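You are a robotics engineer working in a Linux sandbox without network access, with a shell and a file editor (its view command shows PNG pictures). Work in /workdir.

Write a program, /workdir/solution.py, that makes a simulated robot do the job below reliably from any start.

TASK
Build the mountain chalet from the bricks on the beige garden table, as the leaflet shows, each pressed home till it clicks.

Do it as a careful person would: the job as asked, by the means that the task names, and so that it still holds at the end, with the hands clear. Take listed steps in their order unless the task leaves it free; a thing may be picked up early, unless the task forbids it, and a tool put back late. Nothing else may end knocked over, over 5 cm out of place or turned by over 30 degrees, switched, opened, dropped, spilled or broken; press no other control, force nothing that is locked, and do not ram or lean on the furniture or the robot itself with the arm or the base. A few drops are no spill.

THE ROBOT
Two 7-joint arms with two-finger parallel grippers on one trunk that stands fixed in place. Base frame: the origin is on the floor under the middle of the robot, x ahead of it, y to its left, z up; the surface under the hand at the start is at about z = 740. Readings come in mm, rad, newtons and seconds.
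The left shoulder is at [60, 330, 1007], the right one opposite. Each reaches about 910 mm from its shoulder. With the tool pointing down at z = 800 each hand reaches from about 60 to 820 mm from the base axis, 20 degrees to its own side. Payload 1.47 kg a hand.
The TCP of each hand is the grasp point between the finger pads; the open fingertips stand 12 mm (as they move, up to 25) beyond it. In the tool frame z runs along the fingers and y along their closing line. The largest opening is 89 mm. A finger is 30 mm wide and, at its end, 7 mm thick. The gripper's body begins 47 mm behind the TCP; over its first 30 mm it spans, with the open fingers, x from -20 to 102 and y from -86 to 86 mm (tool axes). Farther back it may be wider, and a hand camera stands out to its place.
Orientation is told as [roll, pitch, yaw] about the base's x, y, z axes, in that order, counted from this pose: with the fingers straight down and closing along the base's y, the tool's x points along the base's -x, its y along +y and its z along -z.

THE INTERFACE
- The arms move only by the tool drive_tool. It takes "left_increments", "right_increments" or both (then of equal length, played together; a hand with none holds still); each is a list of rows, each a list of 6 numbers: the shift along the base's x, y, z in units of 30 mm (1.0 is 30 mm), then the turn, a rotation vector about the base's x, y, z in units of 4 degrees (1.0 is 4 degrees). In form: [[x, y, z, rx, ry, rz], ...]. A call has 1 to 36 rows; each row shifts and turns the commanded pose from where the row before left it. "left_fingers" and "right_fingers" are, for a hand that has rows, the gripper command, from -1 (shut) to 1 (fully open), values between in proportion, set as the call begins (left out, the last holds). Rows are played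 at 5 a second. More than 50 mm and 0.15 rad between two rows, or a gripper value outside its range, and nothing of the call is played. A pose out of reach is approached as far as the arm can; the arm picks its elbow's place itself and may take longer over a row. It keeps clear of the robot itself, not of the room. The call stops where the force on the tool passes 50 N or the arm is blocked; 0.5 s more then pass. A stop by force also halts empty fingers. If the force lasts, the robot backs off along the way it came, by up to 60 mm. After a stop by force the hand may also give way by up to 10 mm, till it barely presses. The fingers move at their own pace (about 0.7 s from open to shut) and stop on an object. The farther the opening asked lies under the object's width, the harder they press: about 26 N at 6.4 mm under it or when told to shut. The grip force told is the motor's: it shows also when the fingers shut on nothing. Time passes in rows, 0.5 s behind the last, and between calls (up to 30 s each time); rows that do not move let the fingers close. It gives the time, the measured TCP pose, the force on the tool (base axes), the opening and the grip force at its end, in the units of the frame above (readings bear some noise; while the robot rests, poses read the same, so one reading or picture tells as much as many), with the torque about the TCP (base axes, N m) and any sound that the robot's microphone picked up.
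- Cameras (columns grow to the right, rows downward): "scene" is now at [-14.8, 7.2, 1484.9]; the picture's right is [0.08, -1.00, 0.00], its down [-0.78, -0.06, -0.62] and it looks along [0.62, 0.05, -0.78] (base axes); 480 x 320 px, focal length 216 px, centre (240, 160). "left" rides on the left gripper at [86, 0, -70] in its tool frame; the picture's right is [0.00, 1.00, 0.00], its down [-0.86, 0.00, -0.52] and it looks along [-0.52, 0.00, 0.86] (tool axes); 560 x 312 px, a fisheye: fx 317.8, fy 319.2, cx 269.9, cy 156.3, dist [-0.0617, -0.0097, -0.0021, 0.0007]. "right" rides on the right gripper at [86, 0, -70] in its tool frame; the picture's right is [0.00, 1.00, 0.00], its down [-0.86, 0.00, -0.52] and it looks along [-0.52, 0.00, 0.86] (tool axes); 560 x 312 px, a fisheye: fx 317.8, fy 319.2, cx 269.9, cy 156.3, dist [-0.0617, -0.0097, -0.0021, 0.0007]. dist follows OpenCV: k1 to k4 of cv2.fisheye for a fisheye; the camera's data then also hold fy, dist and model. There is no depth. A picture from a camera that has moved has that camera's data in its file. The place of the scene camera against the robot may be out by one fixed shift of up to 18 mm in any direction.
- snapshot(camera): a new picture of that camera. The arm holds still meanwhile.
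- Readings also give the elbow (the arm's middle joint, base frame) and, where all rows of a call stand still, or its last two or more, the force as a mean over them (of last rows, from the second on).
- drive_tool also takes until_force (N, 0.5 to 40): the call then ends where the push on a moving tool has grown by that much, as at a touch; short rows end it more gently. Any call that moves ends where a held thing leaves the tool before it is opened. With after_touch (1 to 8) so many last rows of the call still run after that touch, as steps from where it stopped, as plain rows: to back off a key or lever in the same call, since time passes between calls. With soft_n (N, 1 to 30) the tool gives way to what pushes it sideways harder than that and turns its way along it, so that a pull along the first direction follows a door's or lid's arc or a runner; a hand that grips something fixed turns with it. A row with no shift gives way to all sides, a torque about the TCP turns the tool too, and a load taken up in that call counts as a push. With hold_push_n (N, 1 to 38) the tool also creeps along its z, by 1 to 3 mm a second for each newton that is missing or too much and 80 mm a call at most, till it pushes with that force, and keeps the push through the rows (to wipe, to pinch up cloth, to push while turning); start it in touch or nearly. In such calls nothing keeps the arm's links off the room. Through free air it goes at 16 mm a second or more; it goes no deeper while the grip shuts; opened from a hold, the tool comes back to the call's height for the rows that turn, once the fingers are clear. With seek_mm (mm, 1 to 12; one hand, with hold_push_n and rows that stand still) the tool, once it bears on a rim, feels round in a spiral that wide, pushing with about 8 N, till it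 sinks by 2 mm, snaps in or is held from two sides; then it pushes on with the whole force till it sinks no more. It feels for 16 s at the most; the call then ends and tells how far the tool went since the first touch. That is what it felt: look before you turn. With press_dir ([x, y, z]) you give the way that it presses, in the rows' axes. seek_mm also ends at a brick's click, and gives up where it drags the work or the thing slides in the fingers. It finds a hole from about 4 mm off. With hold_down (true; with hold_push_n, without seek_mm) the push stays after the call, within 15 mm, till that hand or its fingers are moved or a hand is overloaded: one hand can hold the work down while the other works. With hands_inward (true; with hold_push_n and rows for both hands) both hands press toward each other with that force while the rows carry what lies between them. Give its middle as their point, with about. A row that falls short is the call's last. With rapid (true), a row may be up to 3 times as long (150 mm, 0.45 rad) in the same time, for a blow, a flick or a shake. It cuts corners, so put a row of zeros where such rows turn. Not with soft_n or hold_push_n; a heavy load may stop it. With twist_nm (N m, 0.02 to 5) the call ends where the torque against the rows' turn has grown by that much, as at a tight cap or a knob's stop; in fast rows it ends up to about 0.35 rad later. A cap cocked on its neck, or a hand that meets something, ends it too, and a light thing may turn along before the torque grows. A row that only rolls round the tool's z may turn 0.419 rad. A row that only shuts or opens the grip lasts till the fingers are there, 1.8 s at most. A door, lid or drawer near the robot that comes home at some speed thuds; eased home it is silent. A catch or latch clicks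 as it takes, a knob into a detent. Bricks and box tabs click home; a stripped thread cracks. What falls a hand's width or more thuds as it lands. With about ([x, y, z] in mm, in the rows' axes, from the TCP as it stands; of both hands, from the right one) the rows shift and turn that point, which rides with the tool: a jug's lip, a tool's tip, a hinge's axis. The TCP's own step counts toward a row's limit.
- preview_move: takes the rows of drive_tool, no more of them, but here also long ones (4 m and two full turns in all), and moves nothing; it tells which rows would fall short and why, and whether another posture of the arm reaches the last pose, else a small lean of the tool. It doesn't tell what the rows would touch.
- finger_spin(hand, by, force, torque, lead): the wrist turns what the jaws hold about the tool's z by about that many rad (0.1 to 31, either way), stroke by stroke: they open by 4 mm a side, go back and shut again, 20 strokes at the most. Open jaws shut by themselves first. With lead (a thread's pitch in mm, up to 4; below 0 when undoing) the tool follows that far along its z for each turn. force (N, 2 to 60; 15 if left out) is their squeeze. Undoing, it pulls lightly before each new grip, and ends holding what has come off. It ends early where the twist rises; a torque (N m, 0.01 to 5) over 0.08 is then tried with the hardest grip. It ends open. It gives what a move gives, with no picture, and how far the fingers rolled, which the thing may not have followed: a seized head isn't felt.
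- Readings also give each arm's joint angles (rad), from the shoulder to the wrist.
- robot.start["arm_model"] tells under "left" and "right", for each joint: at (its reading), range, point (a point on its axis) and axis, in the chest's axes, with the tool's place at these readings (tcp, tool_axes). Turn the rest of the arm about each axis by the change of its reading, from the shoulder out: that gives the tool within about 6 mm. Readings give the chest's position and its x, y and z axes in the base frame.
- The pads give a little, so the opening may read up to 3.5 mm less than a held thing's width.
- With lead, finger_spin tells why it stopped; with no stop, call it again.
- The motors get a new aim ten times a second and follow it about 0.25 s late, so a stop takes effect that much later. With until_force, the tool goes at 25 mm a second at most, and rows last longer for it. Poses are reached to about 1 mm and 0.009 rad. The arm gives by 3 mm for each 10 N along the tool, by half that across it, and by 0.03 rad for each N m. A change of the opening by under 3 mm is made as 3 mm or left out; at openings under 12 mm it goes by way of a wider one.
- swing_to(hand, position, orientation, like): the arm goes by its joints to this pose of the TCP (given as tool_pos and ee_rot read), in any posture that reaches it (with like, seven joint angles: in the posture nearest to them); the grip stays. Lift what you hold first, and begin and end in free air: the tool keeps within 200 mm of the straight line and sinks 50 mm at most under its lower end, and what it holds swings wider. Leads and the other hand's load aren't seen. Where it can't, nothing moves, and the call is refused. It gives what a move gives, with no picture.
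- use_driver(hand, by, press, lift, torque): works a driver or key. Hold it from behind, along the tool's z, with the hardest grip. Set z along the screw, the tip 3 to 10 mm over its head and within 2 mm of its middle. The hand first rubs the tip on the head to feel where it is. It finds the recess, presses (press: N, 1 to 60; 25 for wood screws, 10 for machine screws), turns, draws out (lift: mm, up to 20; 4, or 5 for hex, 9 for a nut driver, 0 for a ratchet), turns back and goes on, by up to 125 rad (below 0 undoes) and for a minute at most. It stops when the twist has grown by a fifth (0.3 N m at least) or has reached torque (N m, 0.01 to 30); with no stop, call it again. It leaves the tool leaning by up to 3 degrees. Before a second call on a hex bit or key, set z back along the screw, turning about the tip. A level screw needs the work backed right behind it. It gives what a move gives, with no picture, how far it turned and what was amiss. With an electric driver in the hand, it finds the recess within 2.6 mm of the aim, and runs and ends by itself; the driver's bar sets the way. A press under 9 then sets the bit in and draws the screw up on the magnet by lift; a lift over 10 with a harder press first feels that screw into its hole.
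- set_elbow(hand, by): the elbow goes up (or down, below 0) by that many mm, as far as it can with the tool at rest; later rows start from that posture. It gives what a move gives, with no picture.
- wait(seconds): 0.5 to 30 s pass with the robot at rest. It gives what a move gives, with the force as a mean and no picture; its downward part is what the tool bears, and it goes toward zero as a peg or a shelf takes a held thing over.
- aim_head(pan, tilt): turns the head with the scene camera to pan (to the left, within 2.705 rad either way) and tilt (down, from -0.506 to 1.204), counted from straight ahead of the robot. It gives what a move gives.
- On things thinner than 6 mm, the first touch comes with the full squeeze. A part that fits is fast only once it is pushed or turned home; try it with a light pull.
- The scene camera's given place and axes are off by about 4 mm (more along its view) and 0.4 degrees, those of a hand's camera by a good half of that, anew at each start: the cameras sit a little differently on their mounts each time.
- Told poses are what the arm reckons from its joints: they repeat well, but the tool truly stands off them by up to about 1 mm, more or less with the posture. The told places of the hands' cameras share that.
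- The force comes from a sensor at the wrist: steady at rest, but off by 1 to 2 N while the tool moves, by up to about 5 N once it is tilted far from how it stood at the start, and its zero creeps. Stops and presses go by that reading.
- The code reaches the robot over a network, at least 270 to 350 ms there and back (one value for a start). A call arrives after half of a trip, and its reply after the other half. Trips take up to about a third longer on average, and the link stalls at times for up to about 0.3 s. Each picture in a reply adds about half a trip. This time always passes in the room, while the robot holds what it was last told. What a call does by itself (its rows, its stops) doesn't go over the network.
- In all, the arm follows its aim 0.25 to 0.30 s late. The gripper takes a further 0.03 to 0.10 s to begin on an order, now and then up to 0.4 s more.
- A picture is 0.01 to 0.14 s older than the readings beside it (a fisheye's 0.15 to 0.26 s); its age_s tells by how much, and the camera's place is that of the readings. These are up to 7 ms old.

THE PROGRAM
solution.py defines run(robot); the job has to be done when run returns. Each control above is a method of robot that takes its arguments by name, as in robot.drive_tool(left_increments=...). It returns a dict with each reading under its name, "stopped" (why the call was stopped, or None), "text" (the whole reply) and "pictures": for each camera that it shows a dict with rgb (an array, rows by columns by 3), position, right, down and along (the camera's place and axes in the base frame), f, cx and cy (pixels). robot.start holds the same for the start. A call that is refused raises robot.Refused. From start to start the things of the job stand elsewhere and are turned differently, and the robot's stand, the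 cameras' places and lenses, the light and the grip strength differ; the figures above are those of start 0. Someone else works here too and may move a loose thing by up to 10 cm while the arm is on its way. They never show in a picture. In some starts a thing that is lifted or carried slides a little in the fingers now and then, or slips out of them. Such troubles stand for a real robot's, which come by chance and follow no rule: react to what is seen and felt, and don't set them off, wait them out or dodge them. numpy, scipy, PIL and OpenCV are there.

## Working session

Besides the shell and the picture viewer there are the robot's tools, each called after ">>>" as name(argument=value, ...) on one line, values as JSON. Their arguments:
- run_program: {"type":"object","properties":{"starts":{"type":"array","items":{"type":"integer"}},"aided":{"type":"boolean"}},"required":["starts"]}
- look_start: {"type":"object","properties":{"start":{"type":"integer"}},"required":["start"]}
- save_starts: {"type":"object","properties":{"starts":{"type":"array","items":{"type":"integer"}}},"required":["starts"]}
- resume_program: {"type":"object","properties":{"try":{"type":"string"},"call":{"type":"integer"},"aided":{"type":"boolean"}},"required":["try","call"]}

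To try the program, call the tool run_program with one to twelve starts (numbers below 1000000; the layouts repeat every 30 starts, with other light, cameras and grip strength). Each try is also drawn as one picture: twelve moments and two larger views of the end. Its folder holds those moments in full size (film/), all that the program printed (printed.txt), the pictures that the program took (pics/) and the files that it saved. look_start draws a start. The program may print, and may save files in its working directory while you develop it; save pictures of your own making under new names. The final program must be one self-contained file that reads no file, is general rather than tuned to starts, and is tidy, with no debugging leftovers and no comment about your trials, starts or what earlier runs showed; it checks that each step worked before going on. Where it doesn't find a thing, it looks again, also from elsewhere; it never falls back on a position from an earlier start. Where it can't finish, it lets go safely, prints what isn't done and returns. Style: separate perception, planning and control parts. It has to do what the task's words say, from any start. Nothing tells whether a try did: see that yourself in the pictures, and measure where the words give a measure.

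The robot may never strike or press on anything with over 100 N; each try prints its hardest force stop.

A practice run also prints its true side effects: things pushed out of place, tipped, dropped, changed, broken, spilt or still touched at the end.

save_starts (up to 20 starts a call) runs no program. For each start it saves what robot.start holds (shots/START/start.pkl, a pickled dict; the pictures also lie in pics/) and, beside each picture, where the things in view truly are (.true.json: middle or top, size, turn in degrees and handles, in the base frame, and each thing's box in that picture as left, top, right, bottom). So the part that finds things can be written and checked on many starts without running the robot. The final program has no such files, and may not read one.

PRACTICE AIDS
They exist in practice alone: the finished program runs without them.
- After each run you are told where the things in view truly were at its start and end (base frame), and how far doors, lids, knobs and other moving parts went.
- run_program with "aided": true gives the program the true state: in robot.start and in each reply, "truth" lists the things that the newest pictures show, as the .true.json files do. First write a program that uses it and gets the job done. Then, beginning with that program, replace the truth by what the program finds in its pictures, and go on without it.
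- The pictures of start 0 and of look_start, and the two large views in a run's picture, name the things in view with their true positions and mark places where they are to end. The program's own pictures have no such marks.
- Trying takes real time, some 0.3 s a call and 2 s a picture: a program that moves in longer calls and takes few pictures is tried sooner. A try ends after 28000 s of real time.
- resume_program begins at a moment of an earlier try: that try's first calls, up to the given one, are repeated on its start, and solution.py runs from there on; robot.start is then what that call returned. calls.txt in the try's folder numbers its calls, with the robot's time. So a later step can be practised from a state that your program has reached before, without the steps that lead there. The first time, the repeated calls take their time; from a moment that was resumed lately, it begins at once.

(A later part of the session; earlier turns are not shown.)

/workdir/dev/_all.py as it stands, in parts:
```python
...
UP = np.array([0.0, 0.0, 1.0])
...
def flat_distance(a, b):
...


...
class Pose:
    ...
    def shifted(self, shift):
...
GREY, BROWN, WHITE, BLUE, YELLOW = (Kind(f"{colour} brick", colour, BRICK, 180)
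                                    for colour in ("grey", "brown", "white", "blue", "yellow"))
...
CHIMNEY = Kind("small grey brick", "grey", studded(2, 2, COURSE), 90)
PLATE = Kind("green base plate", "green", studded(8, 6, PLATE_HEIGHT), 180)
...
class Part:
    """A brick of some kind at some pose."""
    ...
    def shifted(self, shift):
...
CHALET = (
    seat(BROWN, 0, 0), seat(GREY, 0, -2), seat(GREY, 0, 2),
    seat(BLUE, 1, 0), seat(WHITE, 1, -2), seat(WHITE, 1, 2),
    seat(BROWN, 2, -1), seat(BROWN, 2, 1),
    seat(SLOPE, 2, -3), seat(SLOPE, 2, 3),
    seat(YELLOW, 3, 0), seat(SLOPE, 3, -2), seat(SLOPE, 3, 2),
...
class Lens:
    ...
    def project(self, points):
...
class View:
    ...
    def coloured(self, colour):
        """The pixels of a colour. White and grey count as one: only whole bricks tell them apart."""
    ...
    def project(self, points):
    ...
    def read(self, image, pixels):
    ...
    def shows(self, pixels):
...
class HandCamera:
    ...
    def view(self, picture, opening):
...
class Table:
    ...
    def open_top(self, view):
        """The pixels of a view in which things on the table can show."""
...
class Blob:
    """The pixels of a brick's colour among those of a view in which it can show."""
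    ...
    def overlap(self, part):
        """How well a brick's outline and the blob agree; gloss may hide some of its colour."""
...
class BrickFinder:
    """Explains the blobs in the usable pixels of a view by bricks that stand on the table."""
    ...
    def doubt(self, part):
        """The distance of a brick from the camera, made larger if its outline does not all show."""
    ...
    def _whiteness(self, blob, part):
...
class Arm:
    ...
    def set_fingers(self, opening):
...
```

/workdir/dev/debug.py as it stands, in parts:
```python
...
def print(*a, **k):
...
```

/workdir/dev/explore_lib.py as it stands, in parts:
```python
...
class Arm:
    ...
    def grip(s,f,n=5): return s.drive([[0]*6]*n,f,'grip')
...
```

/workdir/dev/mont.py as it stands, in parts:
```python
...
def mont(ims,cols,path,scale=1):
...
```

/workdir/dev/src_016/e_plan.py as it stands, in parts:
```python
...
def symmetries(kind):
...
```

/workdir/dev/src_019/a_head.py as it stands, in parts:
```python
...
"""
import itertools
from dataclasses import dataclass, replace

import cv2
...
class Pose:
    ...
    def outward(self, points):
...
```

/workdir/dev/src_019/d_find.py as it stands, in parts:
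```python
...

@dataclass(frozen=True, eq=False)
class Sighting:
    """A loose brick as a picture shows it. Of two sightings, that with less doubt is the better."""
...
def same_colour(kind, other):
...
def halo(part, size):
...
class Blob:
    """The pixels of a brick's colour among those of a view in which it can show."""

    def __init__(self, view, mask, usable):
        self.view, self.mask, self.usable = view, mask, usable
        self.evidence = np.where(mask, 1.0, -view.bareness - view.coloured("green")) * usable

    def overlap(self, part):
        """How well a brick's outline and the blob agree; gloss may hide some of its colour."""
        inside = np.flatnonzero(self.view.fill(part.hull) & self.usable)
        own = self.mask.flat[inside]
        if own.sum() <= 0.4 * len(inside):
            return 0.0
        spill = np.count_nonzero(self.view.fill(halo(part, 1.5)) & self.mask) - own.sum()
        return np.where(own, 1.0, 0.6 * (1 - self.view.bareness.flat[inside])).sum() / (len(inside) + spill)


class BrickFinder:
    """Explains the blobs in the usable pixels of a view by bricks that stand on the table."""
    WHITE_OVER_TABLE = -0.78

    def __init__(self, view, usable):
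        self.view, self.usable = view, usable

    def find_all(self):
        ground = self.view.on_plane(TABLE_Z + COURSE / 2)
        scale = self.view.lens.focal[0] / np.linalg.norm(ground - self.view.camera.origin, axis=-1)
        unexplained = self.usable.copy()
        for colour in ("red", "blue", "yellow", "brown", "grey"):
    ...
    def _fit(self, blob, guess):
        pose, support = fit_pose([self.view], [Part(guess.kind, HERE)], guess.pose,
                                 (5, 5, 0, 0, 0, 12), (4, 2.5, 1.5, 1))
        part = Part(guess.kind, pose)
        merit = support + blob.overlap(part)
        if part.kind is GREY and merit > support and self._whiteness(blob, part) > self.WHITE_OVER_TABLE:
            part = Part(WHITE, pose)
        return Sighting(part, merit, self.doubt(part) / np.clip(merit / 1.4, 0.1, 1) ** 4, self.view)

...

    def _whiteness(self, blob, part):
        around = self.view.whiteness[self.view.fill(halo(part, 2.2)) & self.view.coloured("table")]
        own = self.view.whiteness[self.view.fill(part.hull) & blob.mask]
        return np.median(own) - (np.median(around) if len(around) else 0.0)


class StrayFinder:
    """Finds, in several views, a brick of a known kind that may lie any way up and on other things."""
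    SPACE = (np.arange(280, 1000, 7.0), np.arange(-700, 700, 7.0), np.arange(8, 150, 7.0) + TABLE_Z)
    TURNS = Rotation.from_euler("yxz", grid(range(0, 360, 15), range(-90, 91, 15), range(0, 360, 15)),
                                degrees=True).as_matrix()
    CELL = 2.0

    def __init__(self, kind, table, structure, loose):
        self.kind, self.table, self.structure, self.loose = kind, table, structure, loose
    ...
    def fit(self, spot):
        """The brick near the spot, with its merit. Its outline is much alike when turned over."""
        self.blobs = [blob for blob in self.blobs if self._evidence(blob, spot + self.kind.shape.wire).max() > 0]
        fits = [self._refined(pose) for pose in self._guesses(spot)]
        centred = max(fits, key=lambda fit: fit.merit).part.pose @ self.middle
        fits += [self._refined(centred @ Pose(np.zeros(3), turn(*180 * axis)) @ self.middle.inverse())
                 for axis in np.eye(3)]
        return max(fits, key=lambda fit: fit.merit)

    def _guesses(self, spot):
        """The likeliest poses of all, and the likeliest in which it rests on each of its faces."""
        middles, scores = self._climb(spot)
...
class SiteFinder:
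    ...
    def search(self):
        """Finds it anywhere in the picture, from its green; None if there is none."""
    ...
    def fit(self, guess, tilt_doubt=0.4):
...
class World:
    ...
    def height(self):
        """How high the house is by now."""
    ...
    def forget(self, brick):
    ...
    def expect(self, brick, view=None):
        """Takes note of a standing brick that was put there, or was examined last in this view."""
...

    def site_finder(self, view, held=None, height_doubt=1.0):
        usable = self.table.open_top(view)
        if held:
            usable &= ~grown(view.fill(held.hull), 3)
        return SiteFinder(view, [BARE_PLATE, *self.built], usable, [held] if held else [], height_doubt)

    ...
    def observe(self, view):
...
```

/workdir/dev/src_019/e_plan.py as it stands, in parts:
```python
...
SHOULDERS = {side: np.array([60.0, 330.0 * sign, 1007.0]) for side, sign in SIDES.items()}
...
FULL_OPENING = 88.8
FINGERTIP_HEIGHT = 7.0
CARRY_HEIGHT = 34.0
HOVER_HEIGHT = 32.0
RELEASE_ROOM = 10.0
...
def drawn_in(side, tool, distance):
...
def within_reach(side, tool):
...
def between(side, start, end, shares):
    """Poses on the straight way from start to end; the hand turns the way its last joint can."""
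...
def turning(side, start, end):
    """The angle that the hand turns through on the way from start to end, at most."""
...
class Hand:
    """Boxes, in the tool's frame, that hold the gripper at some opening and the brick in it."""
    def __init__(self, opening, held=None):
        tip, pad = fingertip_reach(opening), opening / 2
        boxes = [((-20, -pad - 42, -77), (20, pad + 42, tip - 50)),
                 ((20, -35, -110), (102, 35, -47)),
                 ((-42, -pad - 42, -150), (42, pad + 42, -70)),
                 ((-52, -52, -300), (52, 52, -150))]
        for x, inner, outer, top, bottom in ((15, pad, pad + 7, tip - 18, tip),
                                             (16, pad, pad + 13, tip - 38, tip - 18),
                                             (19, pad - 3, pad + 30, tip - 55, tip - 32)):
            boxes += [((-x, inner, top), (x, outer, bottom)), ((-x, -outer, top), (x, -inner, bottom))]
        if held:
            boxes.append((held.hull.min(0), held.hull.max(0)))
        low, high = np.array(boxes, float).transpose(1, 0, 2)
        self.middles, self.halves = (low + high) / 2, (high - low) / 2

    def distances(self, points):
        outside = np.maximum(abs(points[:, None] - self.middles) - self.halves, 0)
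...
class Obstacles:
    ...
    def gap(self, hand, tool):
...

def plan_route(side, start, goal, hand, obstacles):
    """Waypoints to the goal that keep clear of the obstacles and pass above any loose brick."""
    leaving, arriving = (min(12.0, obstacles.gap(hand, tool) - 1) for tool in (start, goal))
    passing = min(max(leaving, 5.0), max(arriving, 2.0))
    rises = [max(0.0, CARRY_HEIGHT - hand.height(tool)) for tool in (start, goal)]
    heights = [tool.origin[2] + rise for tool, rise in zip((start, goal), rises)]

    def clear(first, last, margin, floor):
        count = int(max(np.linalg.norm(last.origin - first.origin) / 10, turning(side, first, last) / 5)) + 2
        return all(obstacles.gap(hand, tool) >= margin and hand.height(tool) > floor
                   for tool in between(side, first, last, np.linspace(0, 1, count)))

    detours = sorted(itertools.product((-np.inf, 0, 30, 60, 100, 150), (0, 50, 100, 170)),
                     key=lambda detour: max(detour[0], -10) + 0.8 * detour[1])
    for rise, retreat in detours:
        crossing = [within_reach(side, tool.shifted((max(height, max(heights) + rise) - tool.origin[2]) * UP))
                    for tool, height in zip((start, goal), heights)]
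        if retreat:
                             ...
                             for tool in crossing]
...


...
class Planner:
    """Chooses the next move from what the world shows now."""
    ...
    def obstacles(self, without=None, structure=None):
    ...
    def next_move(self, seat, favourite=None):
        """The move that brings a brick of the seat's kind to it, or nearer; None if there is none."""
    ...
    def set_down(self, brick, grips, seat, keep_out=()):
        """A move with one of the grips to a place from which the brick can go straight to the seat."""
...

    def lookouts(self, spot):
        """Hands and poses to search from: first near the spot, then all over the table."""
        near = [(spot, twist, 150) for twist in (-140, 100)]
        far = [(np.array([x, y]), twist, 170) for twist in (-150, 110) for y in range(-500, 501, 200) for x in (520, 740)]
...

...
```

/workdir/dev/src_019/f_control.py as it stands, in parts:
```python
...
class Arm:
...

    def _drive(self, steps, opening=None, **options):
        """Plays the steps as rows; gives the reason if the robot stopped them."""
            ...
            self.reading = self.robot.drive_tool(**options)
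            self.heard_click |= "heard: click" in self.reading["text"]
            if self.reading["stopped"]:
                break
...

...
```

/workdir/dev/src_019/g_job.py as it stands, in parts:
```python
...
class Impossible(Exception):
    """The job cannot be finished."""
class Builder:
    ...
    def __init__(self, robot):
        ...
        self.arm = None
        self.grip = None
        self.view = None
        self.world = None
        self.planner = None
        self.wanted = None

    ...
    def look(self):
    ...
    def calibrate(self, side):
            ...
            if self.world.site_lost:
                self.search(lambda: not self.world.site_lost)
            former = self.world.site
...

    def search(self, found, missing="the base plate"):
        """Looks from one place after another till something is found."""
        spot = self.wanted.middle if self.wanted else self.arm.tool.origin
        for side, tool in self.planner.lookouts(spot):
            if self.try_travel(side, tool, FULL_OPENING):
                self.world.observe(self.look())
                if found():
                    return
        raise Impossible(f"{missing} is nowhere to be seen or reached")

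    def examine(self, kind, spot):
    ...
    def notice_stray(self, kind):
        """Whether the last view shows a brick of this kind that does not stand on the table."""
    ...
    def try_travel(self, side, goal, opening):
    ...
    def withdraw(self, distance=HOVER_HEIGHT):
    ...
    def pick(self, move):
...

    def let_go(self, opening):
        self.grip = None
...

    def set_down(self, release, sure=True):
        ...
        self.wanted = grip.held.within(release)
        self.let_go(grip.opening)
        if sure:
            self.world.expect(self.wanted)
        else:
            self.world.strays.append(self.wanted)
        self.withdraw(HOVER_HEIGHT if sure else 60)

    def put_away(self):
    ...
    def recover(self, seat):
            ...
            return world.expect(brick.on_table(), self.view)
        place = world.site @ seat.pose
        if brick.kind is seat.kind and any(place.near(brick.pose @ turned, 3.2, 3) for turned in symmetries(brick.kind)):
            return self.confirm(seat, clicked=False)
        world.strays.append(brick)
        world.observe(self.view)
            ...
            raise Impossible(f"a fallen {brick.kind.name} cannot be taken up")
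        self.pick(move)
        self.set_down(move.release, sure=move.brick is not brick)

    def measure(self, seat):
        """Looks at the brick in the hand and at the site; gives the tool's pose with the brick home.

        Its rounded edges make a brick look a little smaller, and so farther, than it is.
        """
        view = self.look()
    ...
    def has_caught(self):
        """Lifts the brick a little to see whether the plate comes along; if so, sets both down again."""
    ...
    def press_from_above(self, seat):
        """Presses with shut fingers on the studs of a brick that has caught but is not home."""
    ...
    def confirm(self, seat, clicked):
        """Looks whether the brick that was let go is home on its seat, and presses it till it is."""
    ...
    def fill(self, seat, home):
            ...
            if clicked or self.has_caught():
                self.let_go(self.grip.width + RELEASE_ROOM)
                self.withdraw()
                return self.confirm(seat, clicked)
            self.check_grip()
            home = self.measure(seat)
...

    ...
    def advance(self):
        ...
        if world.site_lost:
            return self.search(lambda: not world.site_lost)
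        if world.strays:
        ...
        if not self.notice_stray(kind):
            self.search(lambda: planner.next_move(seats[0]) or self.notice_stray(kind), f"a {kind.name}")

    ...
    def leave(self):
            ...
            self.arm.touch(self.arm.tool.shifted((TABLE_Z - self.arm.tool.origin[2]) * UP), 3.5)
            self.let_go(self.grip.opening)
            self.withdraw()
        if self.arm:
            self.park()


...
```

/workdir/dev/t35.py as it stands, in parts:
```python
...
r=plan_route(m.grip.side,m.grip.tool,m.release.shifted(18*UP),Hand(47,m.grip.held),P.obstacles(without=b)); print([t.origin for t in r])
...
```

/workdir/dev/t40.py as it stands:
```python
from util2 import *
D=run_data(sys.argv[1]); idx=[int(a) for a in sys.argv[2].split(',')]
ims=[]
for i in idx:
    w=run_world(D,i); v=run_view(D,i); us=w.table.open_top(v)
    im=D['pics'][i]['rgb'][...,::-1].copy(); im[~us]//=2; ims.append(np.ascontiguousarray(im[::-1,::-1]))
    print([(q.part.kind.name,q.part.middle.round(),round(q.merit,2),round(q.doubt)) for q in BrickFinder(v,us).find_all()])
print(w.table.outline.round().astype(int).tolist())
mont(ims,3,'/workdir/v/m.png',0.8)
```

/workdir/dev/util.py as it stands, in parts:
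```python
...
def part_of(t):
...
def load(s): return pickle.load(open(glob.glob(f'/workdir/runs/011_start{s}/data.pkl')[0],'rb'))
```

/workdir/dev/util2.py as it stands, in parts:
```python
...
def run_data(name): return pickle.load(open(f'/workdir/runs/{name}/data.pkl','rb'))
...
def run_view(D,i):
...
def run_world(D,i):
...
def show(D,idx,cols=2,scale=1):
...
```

```bash
cd /workdir && sed -n 373,500p runs/019_start128/log.txt | grep -E "PIC|observe|EXAMINE|MOVE [a-z]+ brick|strayfit" | cut -c1-210 | head -44; grep -n "\[57[0-9], 4[78][0-9]\]\|\[58[0-9], 4[78][0-9]\]" runs/019_start128/log.txt | cut -c1-250 | head -5
```

```text
  PIC 44 right
  observe 0.5s n11 lostFalse new: ['yellow[508, -231] m1.61 d275', 'brown[618, 28] m1.58 d272']
  PIC 45 right
  observe 0.3s n11 lostFalse new: ['red[739, 84] m1.74 d360', 'brown[618, 28] m1.60 d276', 'small[777, 187] m1.45 d449']
  PIC 46 left
  observe 0.7s n11 lostFalse new: []
  PIC 47 left
  PIC 48 left
  PIC 49 left
  PIC 50 left
  PIC 51 left
EXAMINE None siteNone | true [579.0, 478.0, 752.0] tilt0
  PIC 52 left
  observe 0.5s n11 lostFalse new: ['red[543, 326] m1.61 d402']
  PIC 53 left
  PIC 54 left
  PIC 55 left
  PIC 56 left
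  PIC 57 left
EXAMINE None siteNone | true [579.0, 478.0, 752.0] tilt0
  PIC 58 right
  observe 0.6s n11 lostFalse new: ['yellow[508, -231] m1.55 d401']
  PIC 59 right
  PIC 60 right
  PIC 61 right
  PIC 62 right
  PIC 63 right
EXAMINE None siteNone | true [531.0, -74.0, 777.0] tilt0
  PIC 64 right
  observe 0.4s n11 lostFalse new: ['red[522, -367] m1.55 d395', 'yellow[506, -230] m1.68 d391']
  PIC 65 right
  PIC 66 right
  PIC 67 right
  PIC 68 right
16:  observe 0.9s n15 lostFalse new: ['red[769, 326] m1.41 d1906', 'red[739, 83] m1.51 d540', 'red[668, 264] m1.64 d509', 'red[744, -9] m1.56 d557', 'red[541, 327] m1.62 d455', 'blue[753, -181] m1.41 d750', 'yellow[506, -232] m1.66 d512', 'brown[661,
17:  observe 0.4s n15 lostFalse new: ['red[541, 325] m1.62 d403', 'red[770, 324] m1.57 d567', 'red[669, 262] m1.66 d491', 'white[578, 477] m1.53 d456', 'grey[556, 247] m1.61 d417', 'grey[676, 335] m1.45 d494']
59:  observe 0.7s n15 lostFalse new: ['red[769, 327] m1.41 d2312', 'red[745, -9] m1.58 d555', 'red[669, 263] m1.66 d507', 'red[740, 83] m1.49 d538', 'red[542, 326] m1.63 d454', 'blue[754, -180] m1.38 d867', 'yellow[507, -230] m1.66 d510', 'brown[662,
60:  observe 0.5s n15 lostFalse new: ['red[543, 326] m1.62 d402', 'red[770, 325] m1.56 d565', 'red[670, 263] m1.66 d489', 'white[579, 477] m1.57 d455', 'grey[557, 248] m1.61 d416', 'grey[677, 336] m1.46 d492']
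220:  observe 0.3s n14 lostFalse new: ['red[670, 264] m1.79 d225', 'red[770, 326] m1.86 d256', 'grey[677, 337] m1.81 d188', 'small[778, 186] m1.58 d278', 'small[571, 482] m1.65 d418']
```

```bash
cd /workdir && sed -n 214,221p runs/019_start128/log.txt | grep -E "PIC|route" | cut -c1-120; sed -n 500,560p runs/019_start128/log.txt | grep -E "PIC|observe|EXAMINE|MOVE [a-z]+ brick|strayfit" | cut -c1-210 | tail -12; cd dev; python t40.py 019_start128 26,52,47 | head -3
```

```text
  route l [676.  334.9 850.7] h-129 tw50 ln0 st548 n3 0.0s
  PIC 28 left
  PIC 73 right
  observe 0.1s n11 lostFalse new: []
  PIC 74 right
  observe 0.6s n11 lostFalse new: ['red[525, -368] m1.65 d364', 'yellow[508, -231] m1.71 d272', 'brown[618, 28] m1.64 d307', 'brown[613, -223] m1.64 d307']
  PIC 75 right
  observe 0.4s n11 lostFalse new: ['red[744, -9] m1.64 d273', 'red[738, 83] m1.74 d314']
  PIC 76 left
  observe 0.5s n11 lostFalse new: ['red[543, 327] m1.73 d338', 'brown[618, 28] m1.56 d289', 'small[779, 186] m1.59 d406']
  PIC 77 left
  observe 0.4s n11 lostFalse new: ['red[745, -8] m1.74 d279', 'red[770, 326] m1.75 d350', 'red[670, 264] m1.72 d283', 'red[739, 83] m1.52 d255', 'small[778, 186] m1.66 d286']
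  PIC 78 left
  observe 0.5s n11 lostFalse new: ['red[770, 325] m1.68 d387', 'red[542, 326] m1.72 d249', 'red[670, 263] m1.78 d309']
[('brown brick', array([529., -95., 750.]), np.float64(1.08), 502), ('grey brick', array([529., -57., 750.]), np.float64(1.08), 1647)]
[('red sloped brick', array([543., 326., 750.]), np.float64(1.61), 402), ('red sloped brick', array([770., 325., 750.]), np.float64(1.45), 564), ('red sloped brick', array([740.,  83., 750.]), np.float64(1.64), 587), ('red sloped brick', array([670., 263., 750.]), np.float64(1.69), 489), ('brown brick', array([616.,  30., 750.]), np.float64(1.39), 1572758), ('white brick', array([579., 477., 750.]), np.float64(1.53), 454), ('small grey brick', array([777., 186., 750.]), np.float64(1.37), 632), ('grey brick', array([870., 379., 750.]), np.float64(1.04), 381585)]
[('red sloped brick', array([769., 325., 750.]), np.float64(1.84), 276), ('small grey brick', array([571., 481., 750.]), np.float64(1.48), 278)]
```

View /workdir/v/m.png

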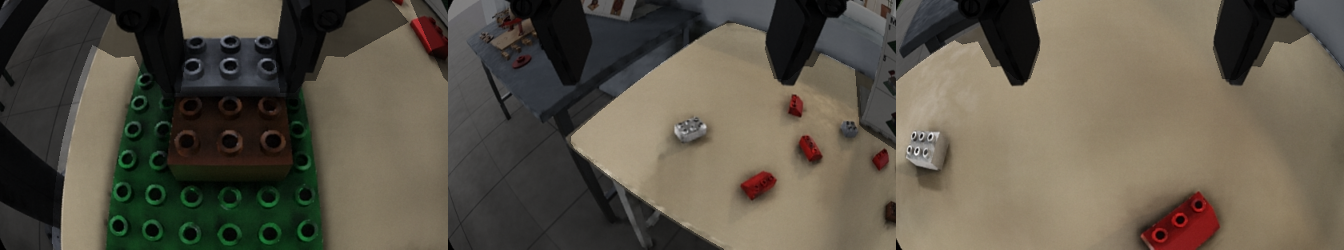

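```bash
cd /workdir/dev && cat > t43.py <<'E'
from util2 import *
import os
runs=sorted(os.path.basename(r) for r in glob.glob('../runs/01[69]_*'))[int(sys.argv[1])::2]
out=[]
for run in runs:
    D=run_data(run)
    for i,p in enumerate(D['pics'][:75]):
        if p['hand']=='scene' or p['held'] or not p.get('truth') or i<5: continue
        v=None
        for t in p['truth']:
            if not t['name'].startswith(('white two','grey two')) or t['centre'][2]>754 or t['tilt']>3: continue
            b=part_of(t)
            if np.linalg.norm(b.middle-p['position'])>330: continue
            if v is None: v=run_view(D,i); us=run_world(D,i).table.open_top(v); F=BrickFinder(v,us); bl=Blob(v,v.coloured('grey')&us,us)
            if F.doubt(b)<330 and bl.overlap(b)>0.5: out.append((b.kind.name,F._whiteness(bl,b),run,i,bl.overlap(b)))
pickle.dump(out,open(f'/tmp/w{sys.argv[1]}.pkl','wb'))
E
(python t43.py 0 & sleep 2; python t43.py 1; wait); python - <<'E'
import pickle,numpy as np
o=pickle.load(open('/tmp/w0.pkl','rb'))+pickle.load(open('/tmp/w1.pkl','rb'))
for k in ('white brick','grey brick','small grey brick'):
    v=np.array([x[1] for x in o if x[0]==k]); print(k,len(v),np.percentile(v,[0,1,5,50,95,99,100]).round(2))
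print([(x[0],round(x[1],2),x[2],x[3]) for x in o if abs(x[1]+0.78)<0.1 or (x[1]>-0.78)!=(x[0]=='white brick')])
E
```

```text
white brick 186 [-0.67 -0.66 -0.59 -0.4  -0.3  -0.27 -0.18]
grey brick 200 [-1.57 -1.5  -1.43 -1.28 -1.1  -1.02 -0.97]Traceback (most recent call last):
  File "<stdin>", line 4, in <module>
    return _quantile_unchecked(
        a, q, axis, out, overwrite_input, method, keepdims, weights)
    return _ureduce(a,
                    func=_quantile_ureduce_func,
    ...<5 lines>...
                    overwrite_input=overwrite_input,
                    method=method)
    r = func(a, **kwargs)
    result = _quantile(arr,
                       quantiles=q,
    ...<2 lines>...
                       out=out,
                       weights=wgt)
    slices_having_nans = np.isnan(arr[-1, ...])
                                  ~~~^^^^^^^^^
IndexError: index -1 is out of bounds for axis 0 with size 0
```

```bash
cd /workdir && python - <<'E'
def sub(p,a,b,n=1):
    s=open(p).read(); assert s.count(a)==n,(p,a,s.count(a)); open(p,'w').write(s.replace(a,b))
p='src/d_find.py'
sub(p,'''    """The pixels of a brick's colour among those of a view in which it can show."""
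''','''    """The pixels of a brick's colour among those of a view in which it can show."""
    WHITE_OVER_TABLE = -0.82
''')
sub(p,'''/ (len(inside) + spill)

''','''/ (len(inside) + spill)

    def looks_white(self, part):
        """Tells a white brick from a grey one, by comparing it with the table around it."""
        around = self.view.whiteness[self.view.fill(halo(part, 2.2)) & self.view.coloured("table")]
        own = self.view.whiteness[self.view.fill(part.hull) & self.mask]
        return len(own) > 0 and np.median(own) - (np.median(around) if len(around) else 0) > self.WHITE_OVER_TABLE

    def named(self, part):
        return Part(WHITE if self.looks_white(part) else GREY, part.pose) if part.kind in (GREY, WHITE) else part

''')
sub(p,'''    WHITE_OVER_TABLE = -0.78
''','')
sub(p,'''        part = Part(guess.kind, pose)
        merit = support + blob.overlap(part)
        if part.kind is GREY and merit > support and self._whiteness(blob, part) > self.WHITE_OVER_TABLE:
            part = Part(WHITE, pose)
''','''        part = blob.named(Part(guess.kind, pose))
        merit = 0.0 if part.kind is CHIMNEY and blob.looks_white(part) else support + blob.overlap(part)
''')
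s=open(p).read(); a=s.index('    def _whiteness(self, blob, part):'); b=s.index('class StrayFinder'); open(p,'w').write(s[:a].rstrip()+'\n\n\n'+s[b:])
sub(p,'''                 for axis in np.eye(3)]
        return max(fits, key=lambda fit: fit.merit)
''','''                 for axis in np.eye(3)]
        best = max(fits, key=lambda fit: fit.merit)
        clearest = max(self.blobs, key=lambda blob: blob.overlap(best.part))
        return replace(best, part=clearest.named(best.part)) if best.part.standing else best
''')
sub(p,'''    def site_finder(self''','''    def look_alikes(self, kind):
        return [brick for brick in self.loose if brick.kind is not kind and same_colour(brick.kind, kind)]

    def lies_on(self, brick, seat, distance, angle):
        place = self.site @ seat.pose
        return brick.kind is seat.kind and any(place.near(brick.pose @ symmetry, distance, angle)
                                               for symmetry in symmetries(brick.kind))

    def site_finder(self''')
p='src/e_plan.py'
sub(p,'CARRY_HEIGHT = 34.0','CARRY_HEIGHT = 36.0')
sub(p,'''    def lookouts(self, spot):
        """Hands and poses to search from: first near the spot, then all over the table."""
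        near = [(spot, twist, 150) for twist in (-140, 100)]''','''    def lookouts(self, spots):
        """Hands and poses to search from: first near the spots, then all over the table."""
        near = [(spot, twist, 150) for spot in spots for twist in (-140, 100)]''')
sub(p,'''        self.middles, self.halves = (low + high) / 2, (high - low) / 2
''','''        self.middles, self.halves = (low + high) / 2, (high - low) / 2
        self.laden = held is not None
''')
s=open(p).read(); a=s.index('def plan_route('); b=s.index('@dataclass(frozen=True, eq=False)\nclass Grip')
s=s[:a]+'''def at_height(side, tool, height):
    return within_reach(side, tool.shifted((height - tool.origin[2]) * UP))


def crossings(side, start, goal, hand):
    """Ways through the air from above the start to above the goal, the most direct first.

    A brick is kept low over the table for as much of its way as it can be.
    """
    low, last_low = (tool.origin[2] + max(0.0, CARRY_HEIGHT - hand.height(tool)) for tool in (start, goal))
    if last_low < low + 25 or not hand.laden:
        yield [at_height(side, start, low), at_height(side, goal, last_low)]
    detours = itertools.product((0, 30, 60, 100, 150), (0, 50, 100, 170))
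    for rise, retreat in sorted(detours, key=lambda detour: detour[0] + 0.8 * detour[1]):
        high = max(low, last_low) + rise
        first, last = at_height(side, start, high), at_height(side, goal, high)
        if retreat:
            inner = [drawn_in(side, tool, min(retreat, flat_distance(tool.origin, SHOULDERS[side]) - 300))
                     for tool in (first, last)]
            yield [first, *inner, last]
            continue
        for middle in between(side, first, last, (0.7, 0.5, 0.3) if hand.laden and high >= low + 25 else ()):
            yield [at_height(side, start, low), at_height(side, middle, low), middle, last]
        yield [first, last]


def plan_route(side, start, goal, hand, obstacles):
    """Waypoints to the goal that keep clear of the obstacles and pass above any loose brick."""
    leaving, arriving = (min(12.0, obstacles.gap(hand, tool) - 1) for tool in (start, goal))
    passing = min(max(leaving, 5.0), max(arriving, 2.0))

    def clear(first, last, margin, floor):
        count = int(max(np.linalg.norm(last.origin - first.origin) / 10, turning(side, first, last) / 5)) + 2
        return all(obstacles.gap(hand, tool) >= margin and hand.height(tool) > floor
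                   for tool in between(side, first, last, np.linspace(0, 1, count)))

    for crossing in crossings(side, start, goal, hand):
        route = [start, *crossing, goal]
        margins = [min(leaving, passing), *[passing] * (len(crossing) - 1), min(passing, arriving)]
        floors = [-np.inf, *[CARRY_HEIGHT - 6] * (len(crossing) - 1), -np.inf]
        if all(map(clear, route, route[1:], margins, floors)):
            return route[1:]
    return None


'''+s[b:]
open(p,'w').write(s)
p='src/g_job.py'
sub(p,'''    def search(self, found, missing="the base plate"):
        """Looks from one place after another till something is found."""
        spot = self.wanted.middle if self.wanted else self.arm.tool.origin
        for side, tool in self.planner.lookouts(spot):
            if self.try_travel(side, tool, FULL_OPENING):
                self.world.observe(self.look())
                if found():
                    return
        raise Impossible(f"{missing} is nowhere to be seen or reached")
''','''    def search(self, kind, found):
        """Looks from one place after another till a thing of this kind is found."""
        spot = self.wanted.middle if self.wanted else self.arm.tool.origin
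        for side, tool in self.planner.lookouts([spot, *(brick.middle for brick in self.world.look_alikes(kind))]):
            if self.try_travel(side, tool, FULL_OPENING):
                self.world.observe(self.look())
                if found():
                    return
        raise Impossible(f"a {kind.name} is nowhere to be seen or reached")
''')
sub(p,'self.search(lambda: not self.world.site_lost)','self.search(PLATE, lambda: not self.world.site_lost)')
sub(p,'self.search(lambda: not world.site_lost)','self.search(PLATE, lambda: not world.site_lost)')
sub(p,'''self.search(lambda: planner.next_move(seats[0]) or self.notice_stray(kind), f"a {kind.name}")''','''self.search(kind, lambda: planner.next_move(seats[0]) or self.notice_stray(kind))''')
sub(p,'''        place = world.site @ seat.pose
        if brick.kind is seat.kind and any(place.near(brick.pose @ turned, 3.2, 3) for turned in symmetries(brick.kind)):
            return self.confirm(seat, clicked=False)
''','''        if world.lies_on(brick, seat, 2.5, 3):
            return self.confirm(seat, clicked=False)
''')
sub(p,'''        self.pick(move)
        self.set_down(move.release, sure=move.brick is not brick)
''','''        self.pick(move)
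        if not (move.brick is brick and brick.pose.tilt < 15 and self.has_caught()):
            return self.set_down(move.release, sure=move.brick is not brick)
        self.let_go(move.grip.opening)
        if not world.lies_on(brick, seat, 7, 15):
            raise Impossible(f"a fallen {brick.kind.name} has caught on the wrong studs")
        return self.confirm(seat, self.press_from_above(seat))
''')
sub(p,'''        self.grip = None
        self.arm.set_fingers(opening)
''','''        self.grip = None
        self.arm.set_fingers(opening)
        self.withdraw(distance)
''')
sub(p,'def let_go(self, opening):','def let_go(self, opening, distance=HOVER_HEIGHT):')
sub(p,'''        self.let_go(grip.opening)
        if sure:
            self.world.expect(self.wanted)
        else:
            self.world.strays.append(self.wanted)
        self.withdraw(HOVER_HEIGHT if sure else 60)
''','''        self.let_go(grip.opening, HOVER_HEIGHT if sure else 60)
        if sure:
            self.world.expect(self.wanted)
        else:
            self.world.strays.append(self.wanted)
''')
sub(p,'''                self.let_go(self.grip.width + RELEASE_ROOM)
                self.withdraw()
''','''                self.let_go(self.grip.width + RELEASE_ROOM)
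''')
sub(p,'''            self.let_go(self.grip.opening)
            self.withdraw()
''','''            self.let_go(self.grip.opening)
''')
E
cd dev; python t35.py; cat > t44.py <<'E'
from util2 import *
for run in ('019_start130','019_start132','019_start126'):
    D=run_data(run); w=run_world(D,20); w.built=[]; site=w.site
    for i in range(1,5): w.observe(run_view(D,i))
    w.site=site; P=Planner(w); line=[]; t=time.time()
    for seat in CHALET:
        m=P.next_move(seat)
        if m:
            w.forget(m.brick); hand=Hand(m.grip.width,m.grip.held)
            goal=m.release.shifted(HOVER_HEIGHT*UP if m.seat else 18*UP); r=plan_route(m.grip.side,m.grip.tool,goal,hand,P.obstacles())
            line.append(r and '/'.join(f"{flat_distance(q.origin,goal.origin):.0f}^{hand.height(q):.0f}" for q in r[:-1]))
        w.built.append(seat)
    print(run,round(time.time()-t,1),'  '.join(map(str,line)))
E
python t44.py
```

```text
[609.59 127.1  747.84] 140.05021867989555 1.702487737568859 False 106.5
[('small grey brick', array([578.57,  26.88, 749.6 ]))]
[593.81 124.31 768.3 ] [595.32 132.68 775.09]
[539.61 103.32 775.09]
[array([593.81, 124.31, 816.95]), array([595.32, 132.68, 816.95]), array([595.32, 132.68, 793.09])]
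16
[ 628.56 -212.7   770.73] True
019_start130 1.1 142^36/0^38  118^36/0^38  211^38/0^38  61^36/0^36  264^58/0^58  392^58/0^58  203^36/102^36/102^77/0^77  211^36/0^36  185^36/55^36/55^77/0^77  229^36/69^36/69^77/0^77  177^36/124^36/124^96/0^96  228^36/114^36/114^96/0^96  314^36/157^36/157^96/0^96  290^36/87^36/87^115/0^115  342^36/102^36/102^115/0^115  346^36/0^36
019_start132 1.3 187^36/0^38  108^36/0^38  208^38/0^38  112^36/0^36  192^36/0^58  345^58/0^58  424^36/127^36/127^77/0^77  87^36/0^36  92^36/46^36/46^77/0^77  178^36/53^36/53^77/0^77  135^36/95^36/95^96/0^96  281^36/84^36/84^96/0^96  386^36/193^36/193^96/0^96  408^36/122^36/122^115/0^115  168^36/0^36  133^36/93^36/93^134/0^134
019_start126 1.3 119^36/0^38  248^36/0^36  242^36/0^58  233^36/0^58  305^58/0^58  321^36/0^36  68^36/0^36  49^77/0^77  128^36/38^36/38^77/0^77  210^36/105^36/105^96/0^96  184^36/92^36/92^96/0^96  283^36/85^36/85^96/0^96  364^36/109^36/109^115/0^115  97^36/0^36  133^134/0^134
```

```bash
cd /workdir && sed -i 's/if last_low < low + 25 or not hand.laden/if last_low < low + 15 or not hand.laden/; s/if hand.laden and high >= low + 25 else/if hand.laden and high >= low + 15 else/' src/e_plan.py; for s in 130 135; do echo "--- $s clicks: $(grep -c 'heard: click' runs/019_start$s/log.txt)"; grep -E "^TAP|STANDOFF|HANGS" runs/019_start$s/log.txt | grep -B3 -A3 "top XX" | cut -c1-230; done
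```

```text
--- 130 clicks: 17
TAP s8 l XX touch[ 0.5 -0. ] rot[0.  0.2 0. ] 3.4@2 2.6@7 0.1@8 0.1@12 -0.1@18 
  HANGS True rise5.6
  STANDOFF s8 0.3
TAP s8 l top XX touch[ 0.2 -0.5] rot[-0.1  0.  -0.2] 0.0@2 -0.1@6 -0.2@12 -0.2@16 -0.3@22 -0.3@26 -0.4@30 -0.4@37 -0.5@42 -0.1@3 
  STANDOFF s8 -0.0
TAP s8 l top XX touch[0.2 0.4] rot[-0.   0.2  0.1] -0.1@3 -0.1@9 -0.1@13 -0.1@17 -0.2@22 -0.2@27 -0.3@33 -0.4@37 -0.4@43 0.0@3 
  STANDOFF s8 -0.1
TAP s9 l ok touch[0.  0.2] rot[0.  0.2 0.3] 3.4@2 3.0@6 -0.1@7 
  STANDOFF s9 0.3
--- 135 clicks: 16
TAP s15 l XX touch[ 0.1 -0.3] rot[0.3 0.1 0.1] 4.3@2 3.9@5 3.5@8 0.8@10 0.7@14 0.7@19 
  HANGS True rise6.2
  STANDOFF s15 0.3
TAP s15 l top XX touch[-0.2 -0.5] rot[-0.1  0.2  0.1] -0.3@2 -0.4@6 -0.5@10 -0.6@13 -0.6@18 -0.6@21 -0.6@26 -0.7@29 -0.7@34 -0.8@38 -0.8@43 -0.4@1 
  STANDOFF s15 0.3
TAP s15 l top XX touch[ 0.3 -0.1] rot[0.5 0.2 0. ] -0.3@2 -0.4@6 -0.4@10 -0.4@14 -0.4@19 -0.5@23 -0.5@27 -0.5@31 -0.4@36 -0.5@40 -0.2@1 
  STANDOFF s15 0.3
```

```bash
cd /workdir && n=$(grep -n "^TAP s8 l XX" runs/019_start130/log.txt | head -1 | cut -d: -f1); sed -n "$((n-8)),$((n-2))p" runs/019_start130/log.txt | sed -E 's/ q\[[^]]*\]//' | cut -c1-200; grep -h -oE "heard: [a-z, ]+" runs/01[69]_*/log.txt | sort | uniq -c; echo; grep -hE "^TAP" runs/019_*/log.txt | awk '{k=($4=="top")?"top "$5:$4; c[k]++} END{for(k in c) print k,c[k]}'
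```

```text
    t747 n2 d[ 0.1 -0.5 -1.6] -> l [607.8 210.9 820.6] h-231 tw-38 ln0 st488 F[-0.4  0.  -0.1] op47.6  
    t748 n2 d[ 0.1  0.2 -1.6] -> l [608.2 210.8 820. ] h-231 tw-38 ln0 st488 F[-0.5  0.1  1.9] op47.6  
    t749 n2 d[-1.1  0.4 -3.5] -> l [608.2 210.8 819.2] h-231 tw-38 ln0 st487 F[-0.7 -0.4  6.6] op47.6  
    t750 n2 d[-1.1  0.4 -3.5] -> l [608.1 211.  816.7] h-231 tw-38 ln0 st486 F[ 0.5 -0.1  7.8] op47.6  
    t752 n2 d[-1.   0.3 -3.5] -> l [608.1 211.1 816.7] h-231 tw-38 ln1 st486 F[ 0.8 -0.3 11.8] op47.6  
    t753 n2 d[-1.   0.2 -3.5] -> l [608.1 211.1 816.5] h-231 tw-38 ln1 st485 F[-0.6  0.2 17.8] op47.6  
    t754 n3 d[ 4.4 -1.7 11.8] -> l [608.2 210.9 816.6] h-231 tw-38 ln0 st488 F[ 0.  -0.4  0.5] op47.6  
    352 heard: click
      1 heard: click, pop
     11 heard: thud
      1 heard: thud, thud

XX 16
top XX 4
ok 157
top ok 3
```

```bash
cd /workdir && f=$(grep -l "click, pop" runs/01[69]_*/log.txt); n=$(grep -n "click, pop" $f | cut -d: -f1); echo $f; sed -n "$((n-7)),$((n+14))p" $f | sed -E 's/ q\[[^]]*\]//' | cut -c1-200; echo; grep -nE "heard: click|^TAP" runs/019_start130/log.txt | cut -c1-40 | sed -n 14,26p;  grep -nE "heard: click|^TAP" runs/019_start135/log.txt | cut -c1-60 | tail -7
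```

```text
runs/019_start130/log.txt
    t749 n2 d[-1.1  0.4 -3.5] -> l [608.2 210.8 819.2] h-231 tw-38 ln0 st487 F[-0.7 -0.4  6.6] op47.6  
    t750 n2 d[-1.1  0.4 -3.5] -> l [608.1 211.  816.7] h-231 tw-38 ln0 st486 F[ 0.5 -0.1  7.8] op47.6  
    t752 n2 d[-1.   0.3 -3.5] -> l [608.1 211.1 816.7] h-231 tw-38 ln1 st486 F[ 0.8 -0.3 11.8] op47.6  
    t753 n2 d[-1.   0.2 -3.5] -> l [608.1 211.1 816.5] h-231 tw-38 ln1 st485 F[-0.6  0.2 17.8] op47.6  
    t754 n3 d[ 4.4 -1.7 11.8] -> l [608.2 210.9 816.6] h-231 tw-38 ln0 st488 F[ 0.  -0.4  0.5] op47.6  
  PRESS click=False z-lowest [ 0.32 -0.23  2.  ]
TAP s8 l XX touch[ 0.5 -0. ] rot[0.  0.2 0. ] 3.4@2 2.6@7 0.1@8 0.1@12 -0.1@18 
    t756 n3 d[0. 0. 6.] -> l [608.8 210.8 822.2] h-231 tw-38 ln0 st490 F[-0.2 -0.2 -1.3] op47.6  ['heard: click, pop']
  PIC 77 left
  HANGS True rise5.6
    t758 n3 d[-0.6  0.1 -7.6] -> l [608.4 210.7 816.7] h-231 tw-38 ln0 st488 F[-0.8 -0.2  0.6] op47.6 3.0 ['heard: click', "stopped in row 3 (left hand): the force on the tool changed by as much as wa
    t760 n3 d[0. 0. 0.] -> l [608.3 210.7 816.7] h-231 tw-38 ln0 st488 F[-0.4 -0.1  0.1] op57.6  
    t762 n6 d[ 0.  0. 32.] -> l [608.1 210.9 848.5] h-231 tw-38 ln0 st493 F[-0.3 -0.2 -0.3] op57.6  
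  PIC 78 left TRUE red sloped brick [609.0, 209.0, 797.0] y129.0 tilt0;
  track [634.2 167.2 740. ] y-50.8 tilt0.12 sup0.86 agr0.97 shown0.52 moved[ 0.58 -1.29  0.02 -0.25] 0.2s
  STANDOFF s8 0.3
== press_from_above
  route l [612.6 206.4 844.8] h-231 tw-38 ln0 st498 n3 0.0s
    t764 n3 d[ 4.5 -4.5 -3.7] -> l [612.5 206.1 845.1] h-231 tw-38 ln0 st496 F[-0.2  0.   0. ] op0.0  
    t766 n2 d[ 0.1  0.3 -6.8] -> l [612.3 206.9 837.5] h-231 tw-38 ln0 st496 F[ 0.  -0.1  0. ] op0.0  
    t767 n2 d[ 0.2 -0.4  0.6] -> l [612.4 205.8 838.3] h-231 tw-38 ln0 st497 F[-0.2 -0.1  0. ] op0.0  
    t768 n2 d[0.1 0.4 0. ] -> l [612.9 206.9 838.7] h-231 tw-38 ln0 st497 F[-0.1 -0.2  0. ] op0.0  

507:TAP s6 l ok touch[-0.   0.2] rot[ 0.
570:    t630 n2 d[-1.   0.3 -3.5] -> l [
573:TAP s7 l ok touch[-0.9  0. ] rot[-0.
684:TAP s8 l XX touch[ 0.5 -0. ] rot[0. 
685:    t756 n3 d[0. 0. 6.] -> l [608.8 
688:    t758 n3 d[-0.6  0.1 -7.6] -> l [
716:TAP s8 l top XX touch[ 0.2 -0.5] rot
745:TAP s8 l top XX touch[0.2 0.4] rot[-
876:    t992 n2 d[-0.9  0.1 -3.5] -> l [
879:TAP s9 l ok touch[0.  0.2] rot[0.  0
918:    t1032 n2 d[-0.8 -0.1 -3.5] -> l 
921:TAP s10 l ok touch[ 0. -0.] rot[ 0.1
960:    t1069 n2 d[-0.8  0.3 -3.5] -> l 
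933:TAP s13 r ok touch[0.1 0.3] rot[0.2 0.1 0.1] 4.4@3 4.2@7
991:    t1167 n2 d[-0.7  0.3 -3.5] -> l [664.   69.4 853.7] 
994:TAP s14 l ok touch[0.  0.1] rot[ 0.1 -0.2  0. ] 3.3@3 3.
1056:TAP s15 l XX touch[ 0.1 -0.3] rot[0.3 0.1 0.1] 4.3@2 3.
1060:    t1256 n3 d[ 0.3 -0.4 -8.2] -> l [646.2  77.4 874.5]
1090:TAP s15 l top XX touch[-0.2 -0.5] rot[-0.1  0.2  0.1] -
1119:TAP s15 l top XX touch[ 0.3 -0.1] rot[0.5 0.2 0. ] -0.3
```

```bash
cd /workdir && python - <<'E'
def sub(p,a,b,n=1):
    s=open(p).read(); assert s.count(a)==n,(p,a,s.count(a)); open(p,'w').write(s.replace(a,b))
p='src/f_control.py'
sub(p,'''            self.heard_click |= "heard: click" in self.reading["text"]
''','''            self._listen()
''')
sub(p,'''    def _drive(self''','''    def _listen(self):
        """A brick clicks as it goes home, and pops if it comes off again."""
        sounds = "".join(re.findall("heard:.*", self.reading["text"]))
        for sound in re.findall("click|pop", sounds):
            self.heard_click = sound == "click"

    def _drive(self''')
sub('src/a_head.py','import itertools\n','import itertools\nimport re\n')
sub('src/g_job.py','return self.confirm(seat, clicked)\n','return self.confirm(seat, clicked and self.arm.heard_click)\n')
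E
cd dev; cat > t45.py <<'E'
from util2 import *
ims=[]
for run in ['019_start%d'%k for k in range(125,137)]:
    D=run_data(run); w=run_world(D,20); L=w.table.leaflet.pose
    u,s=np.meshgrid(np.linspace(215,-215,430),np.linspace(1,0,300)); P=L.outward(np.dstack([158*s,u,285*s]))
    best=None
    for i in range(0,16):
        v=run_view(D,i); px=v.project(P); sc=v.shows(px).mean()**3/np.linalg.norm(P.mean((0,1))-v.camera.origin)*v.lens.focal[0]
        if best is None or sc>best[0]: best=(sc,i,px)
    im=cv2.remap(D['pics'][best[1]]['rgb'],best[2][...,0].astype('f4'),best[2][...,1].astype('f4'),cv2.INTER_CUBIC)
    ims.append(np.ascontiguousarray(im[...,::-1]))
mont(ims,4,'/workdir/v/m.png',0.8)
E
python t45.py
```

```text
(no output)
```

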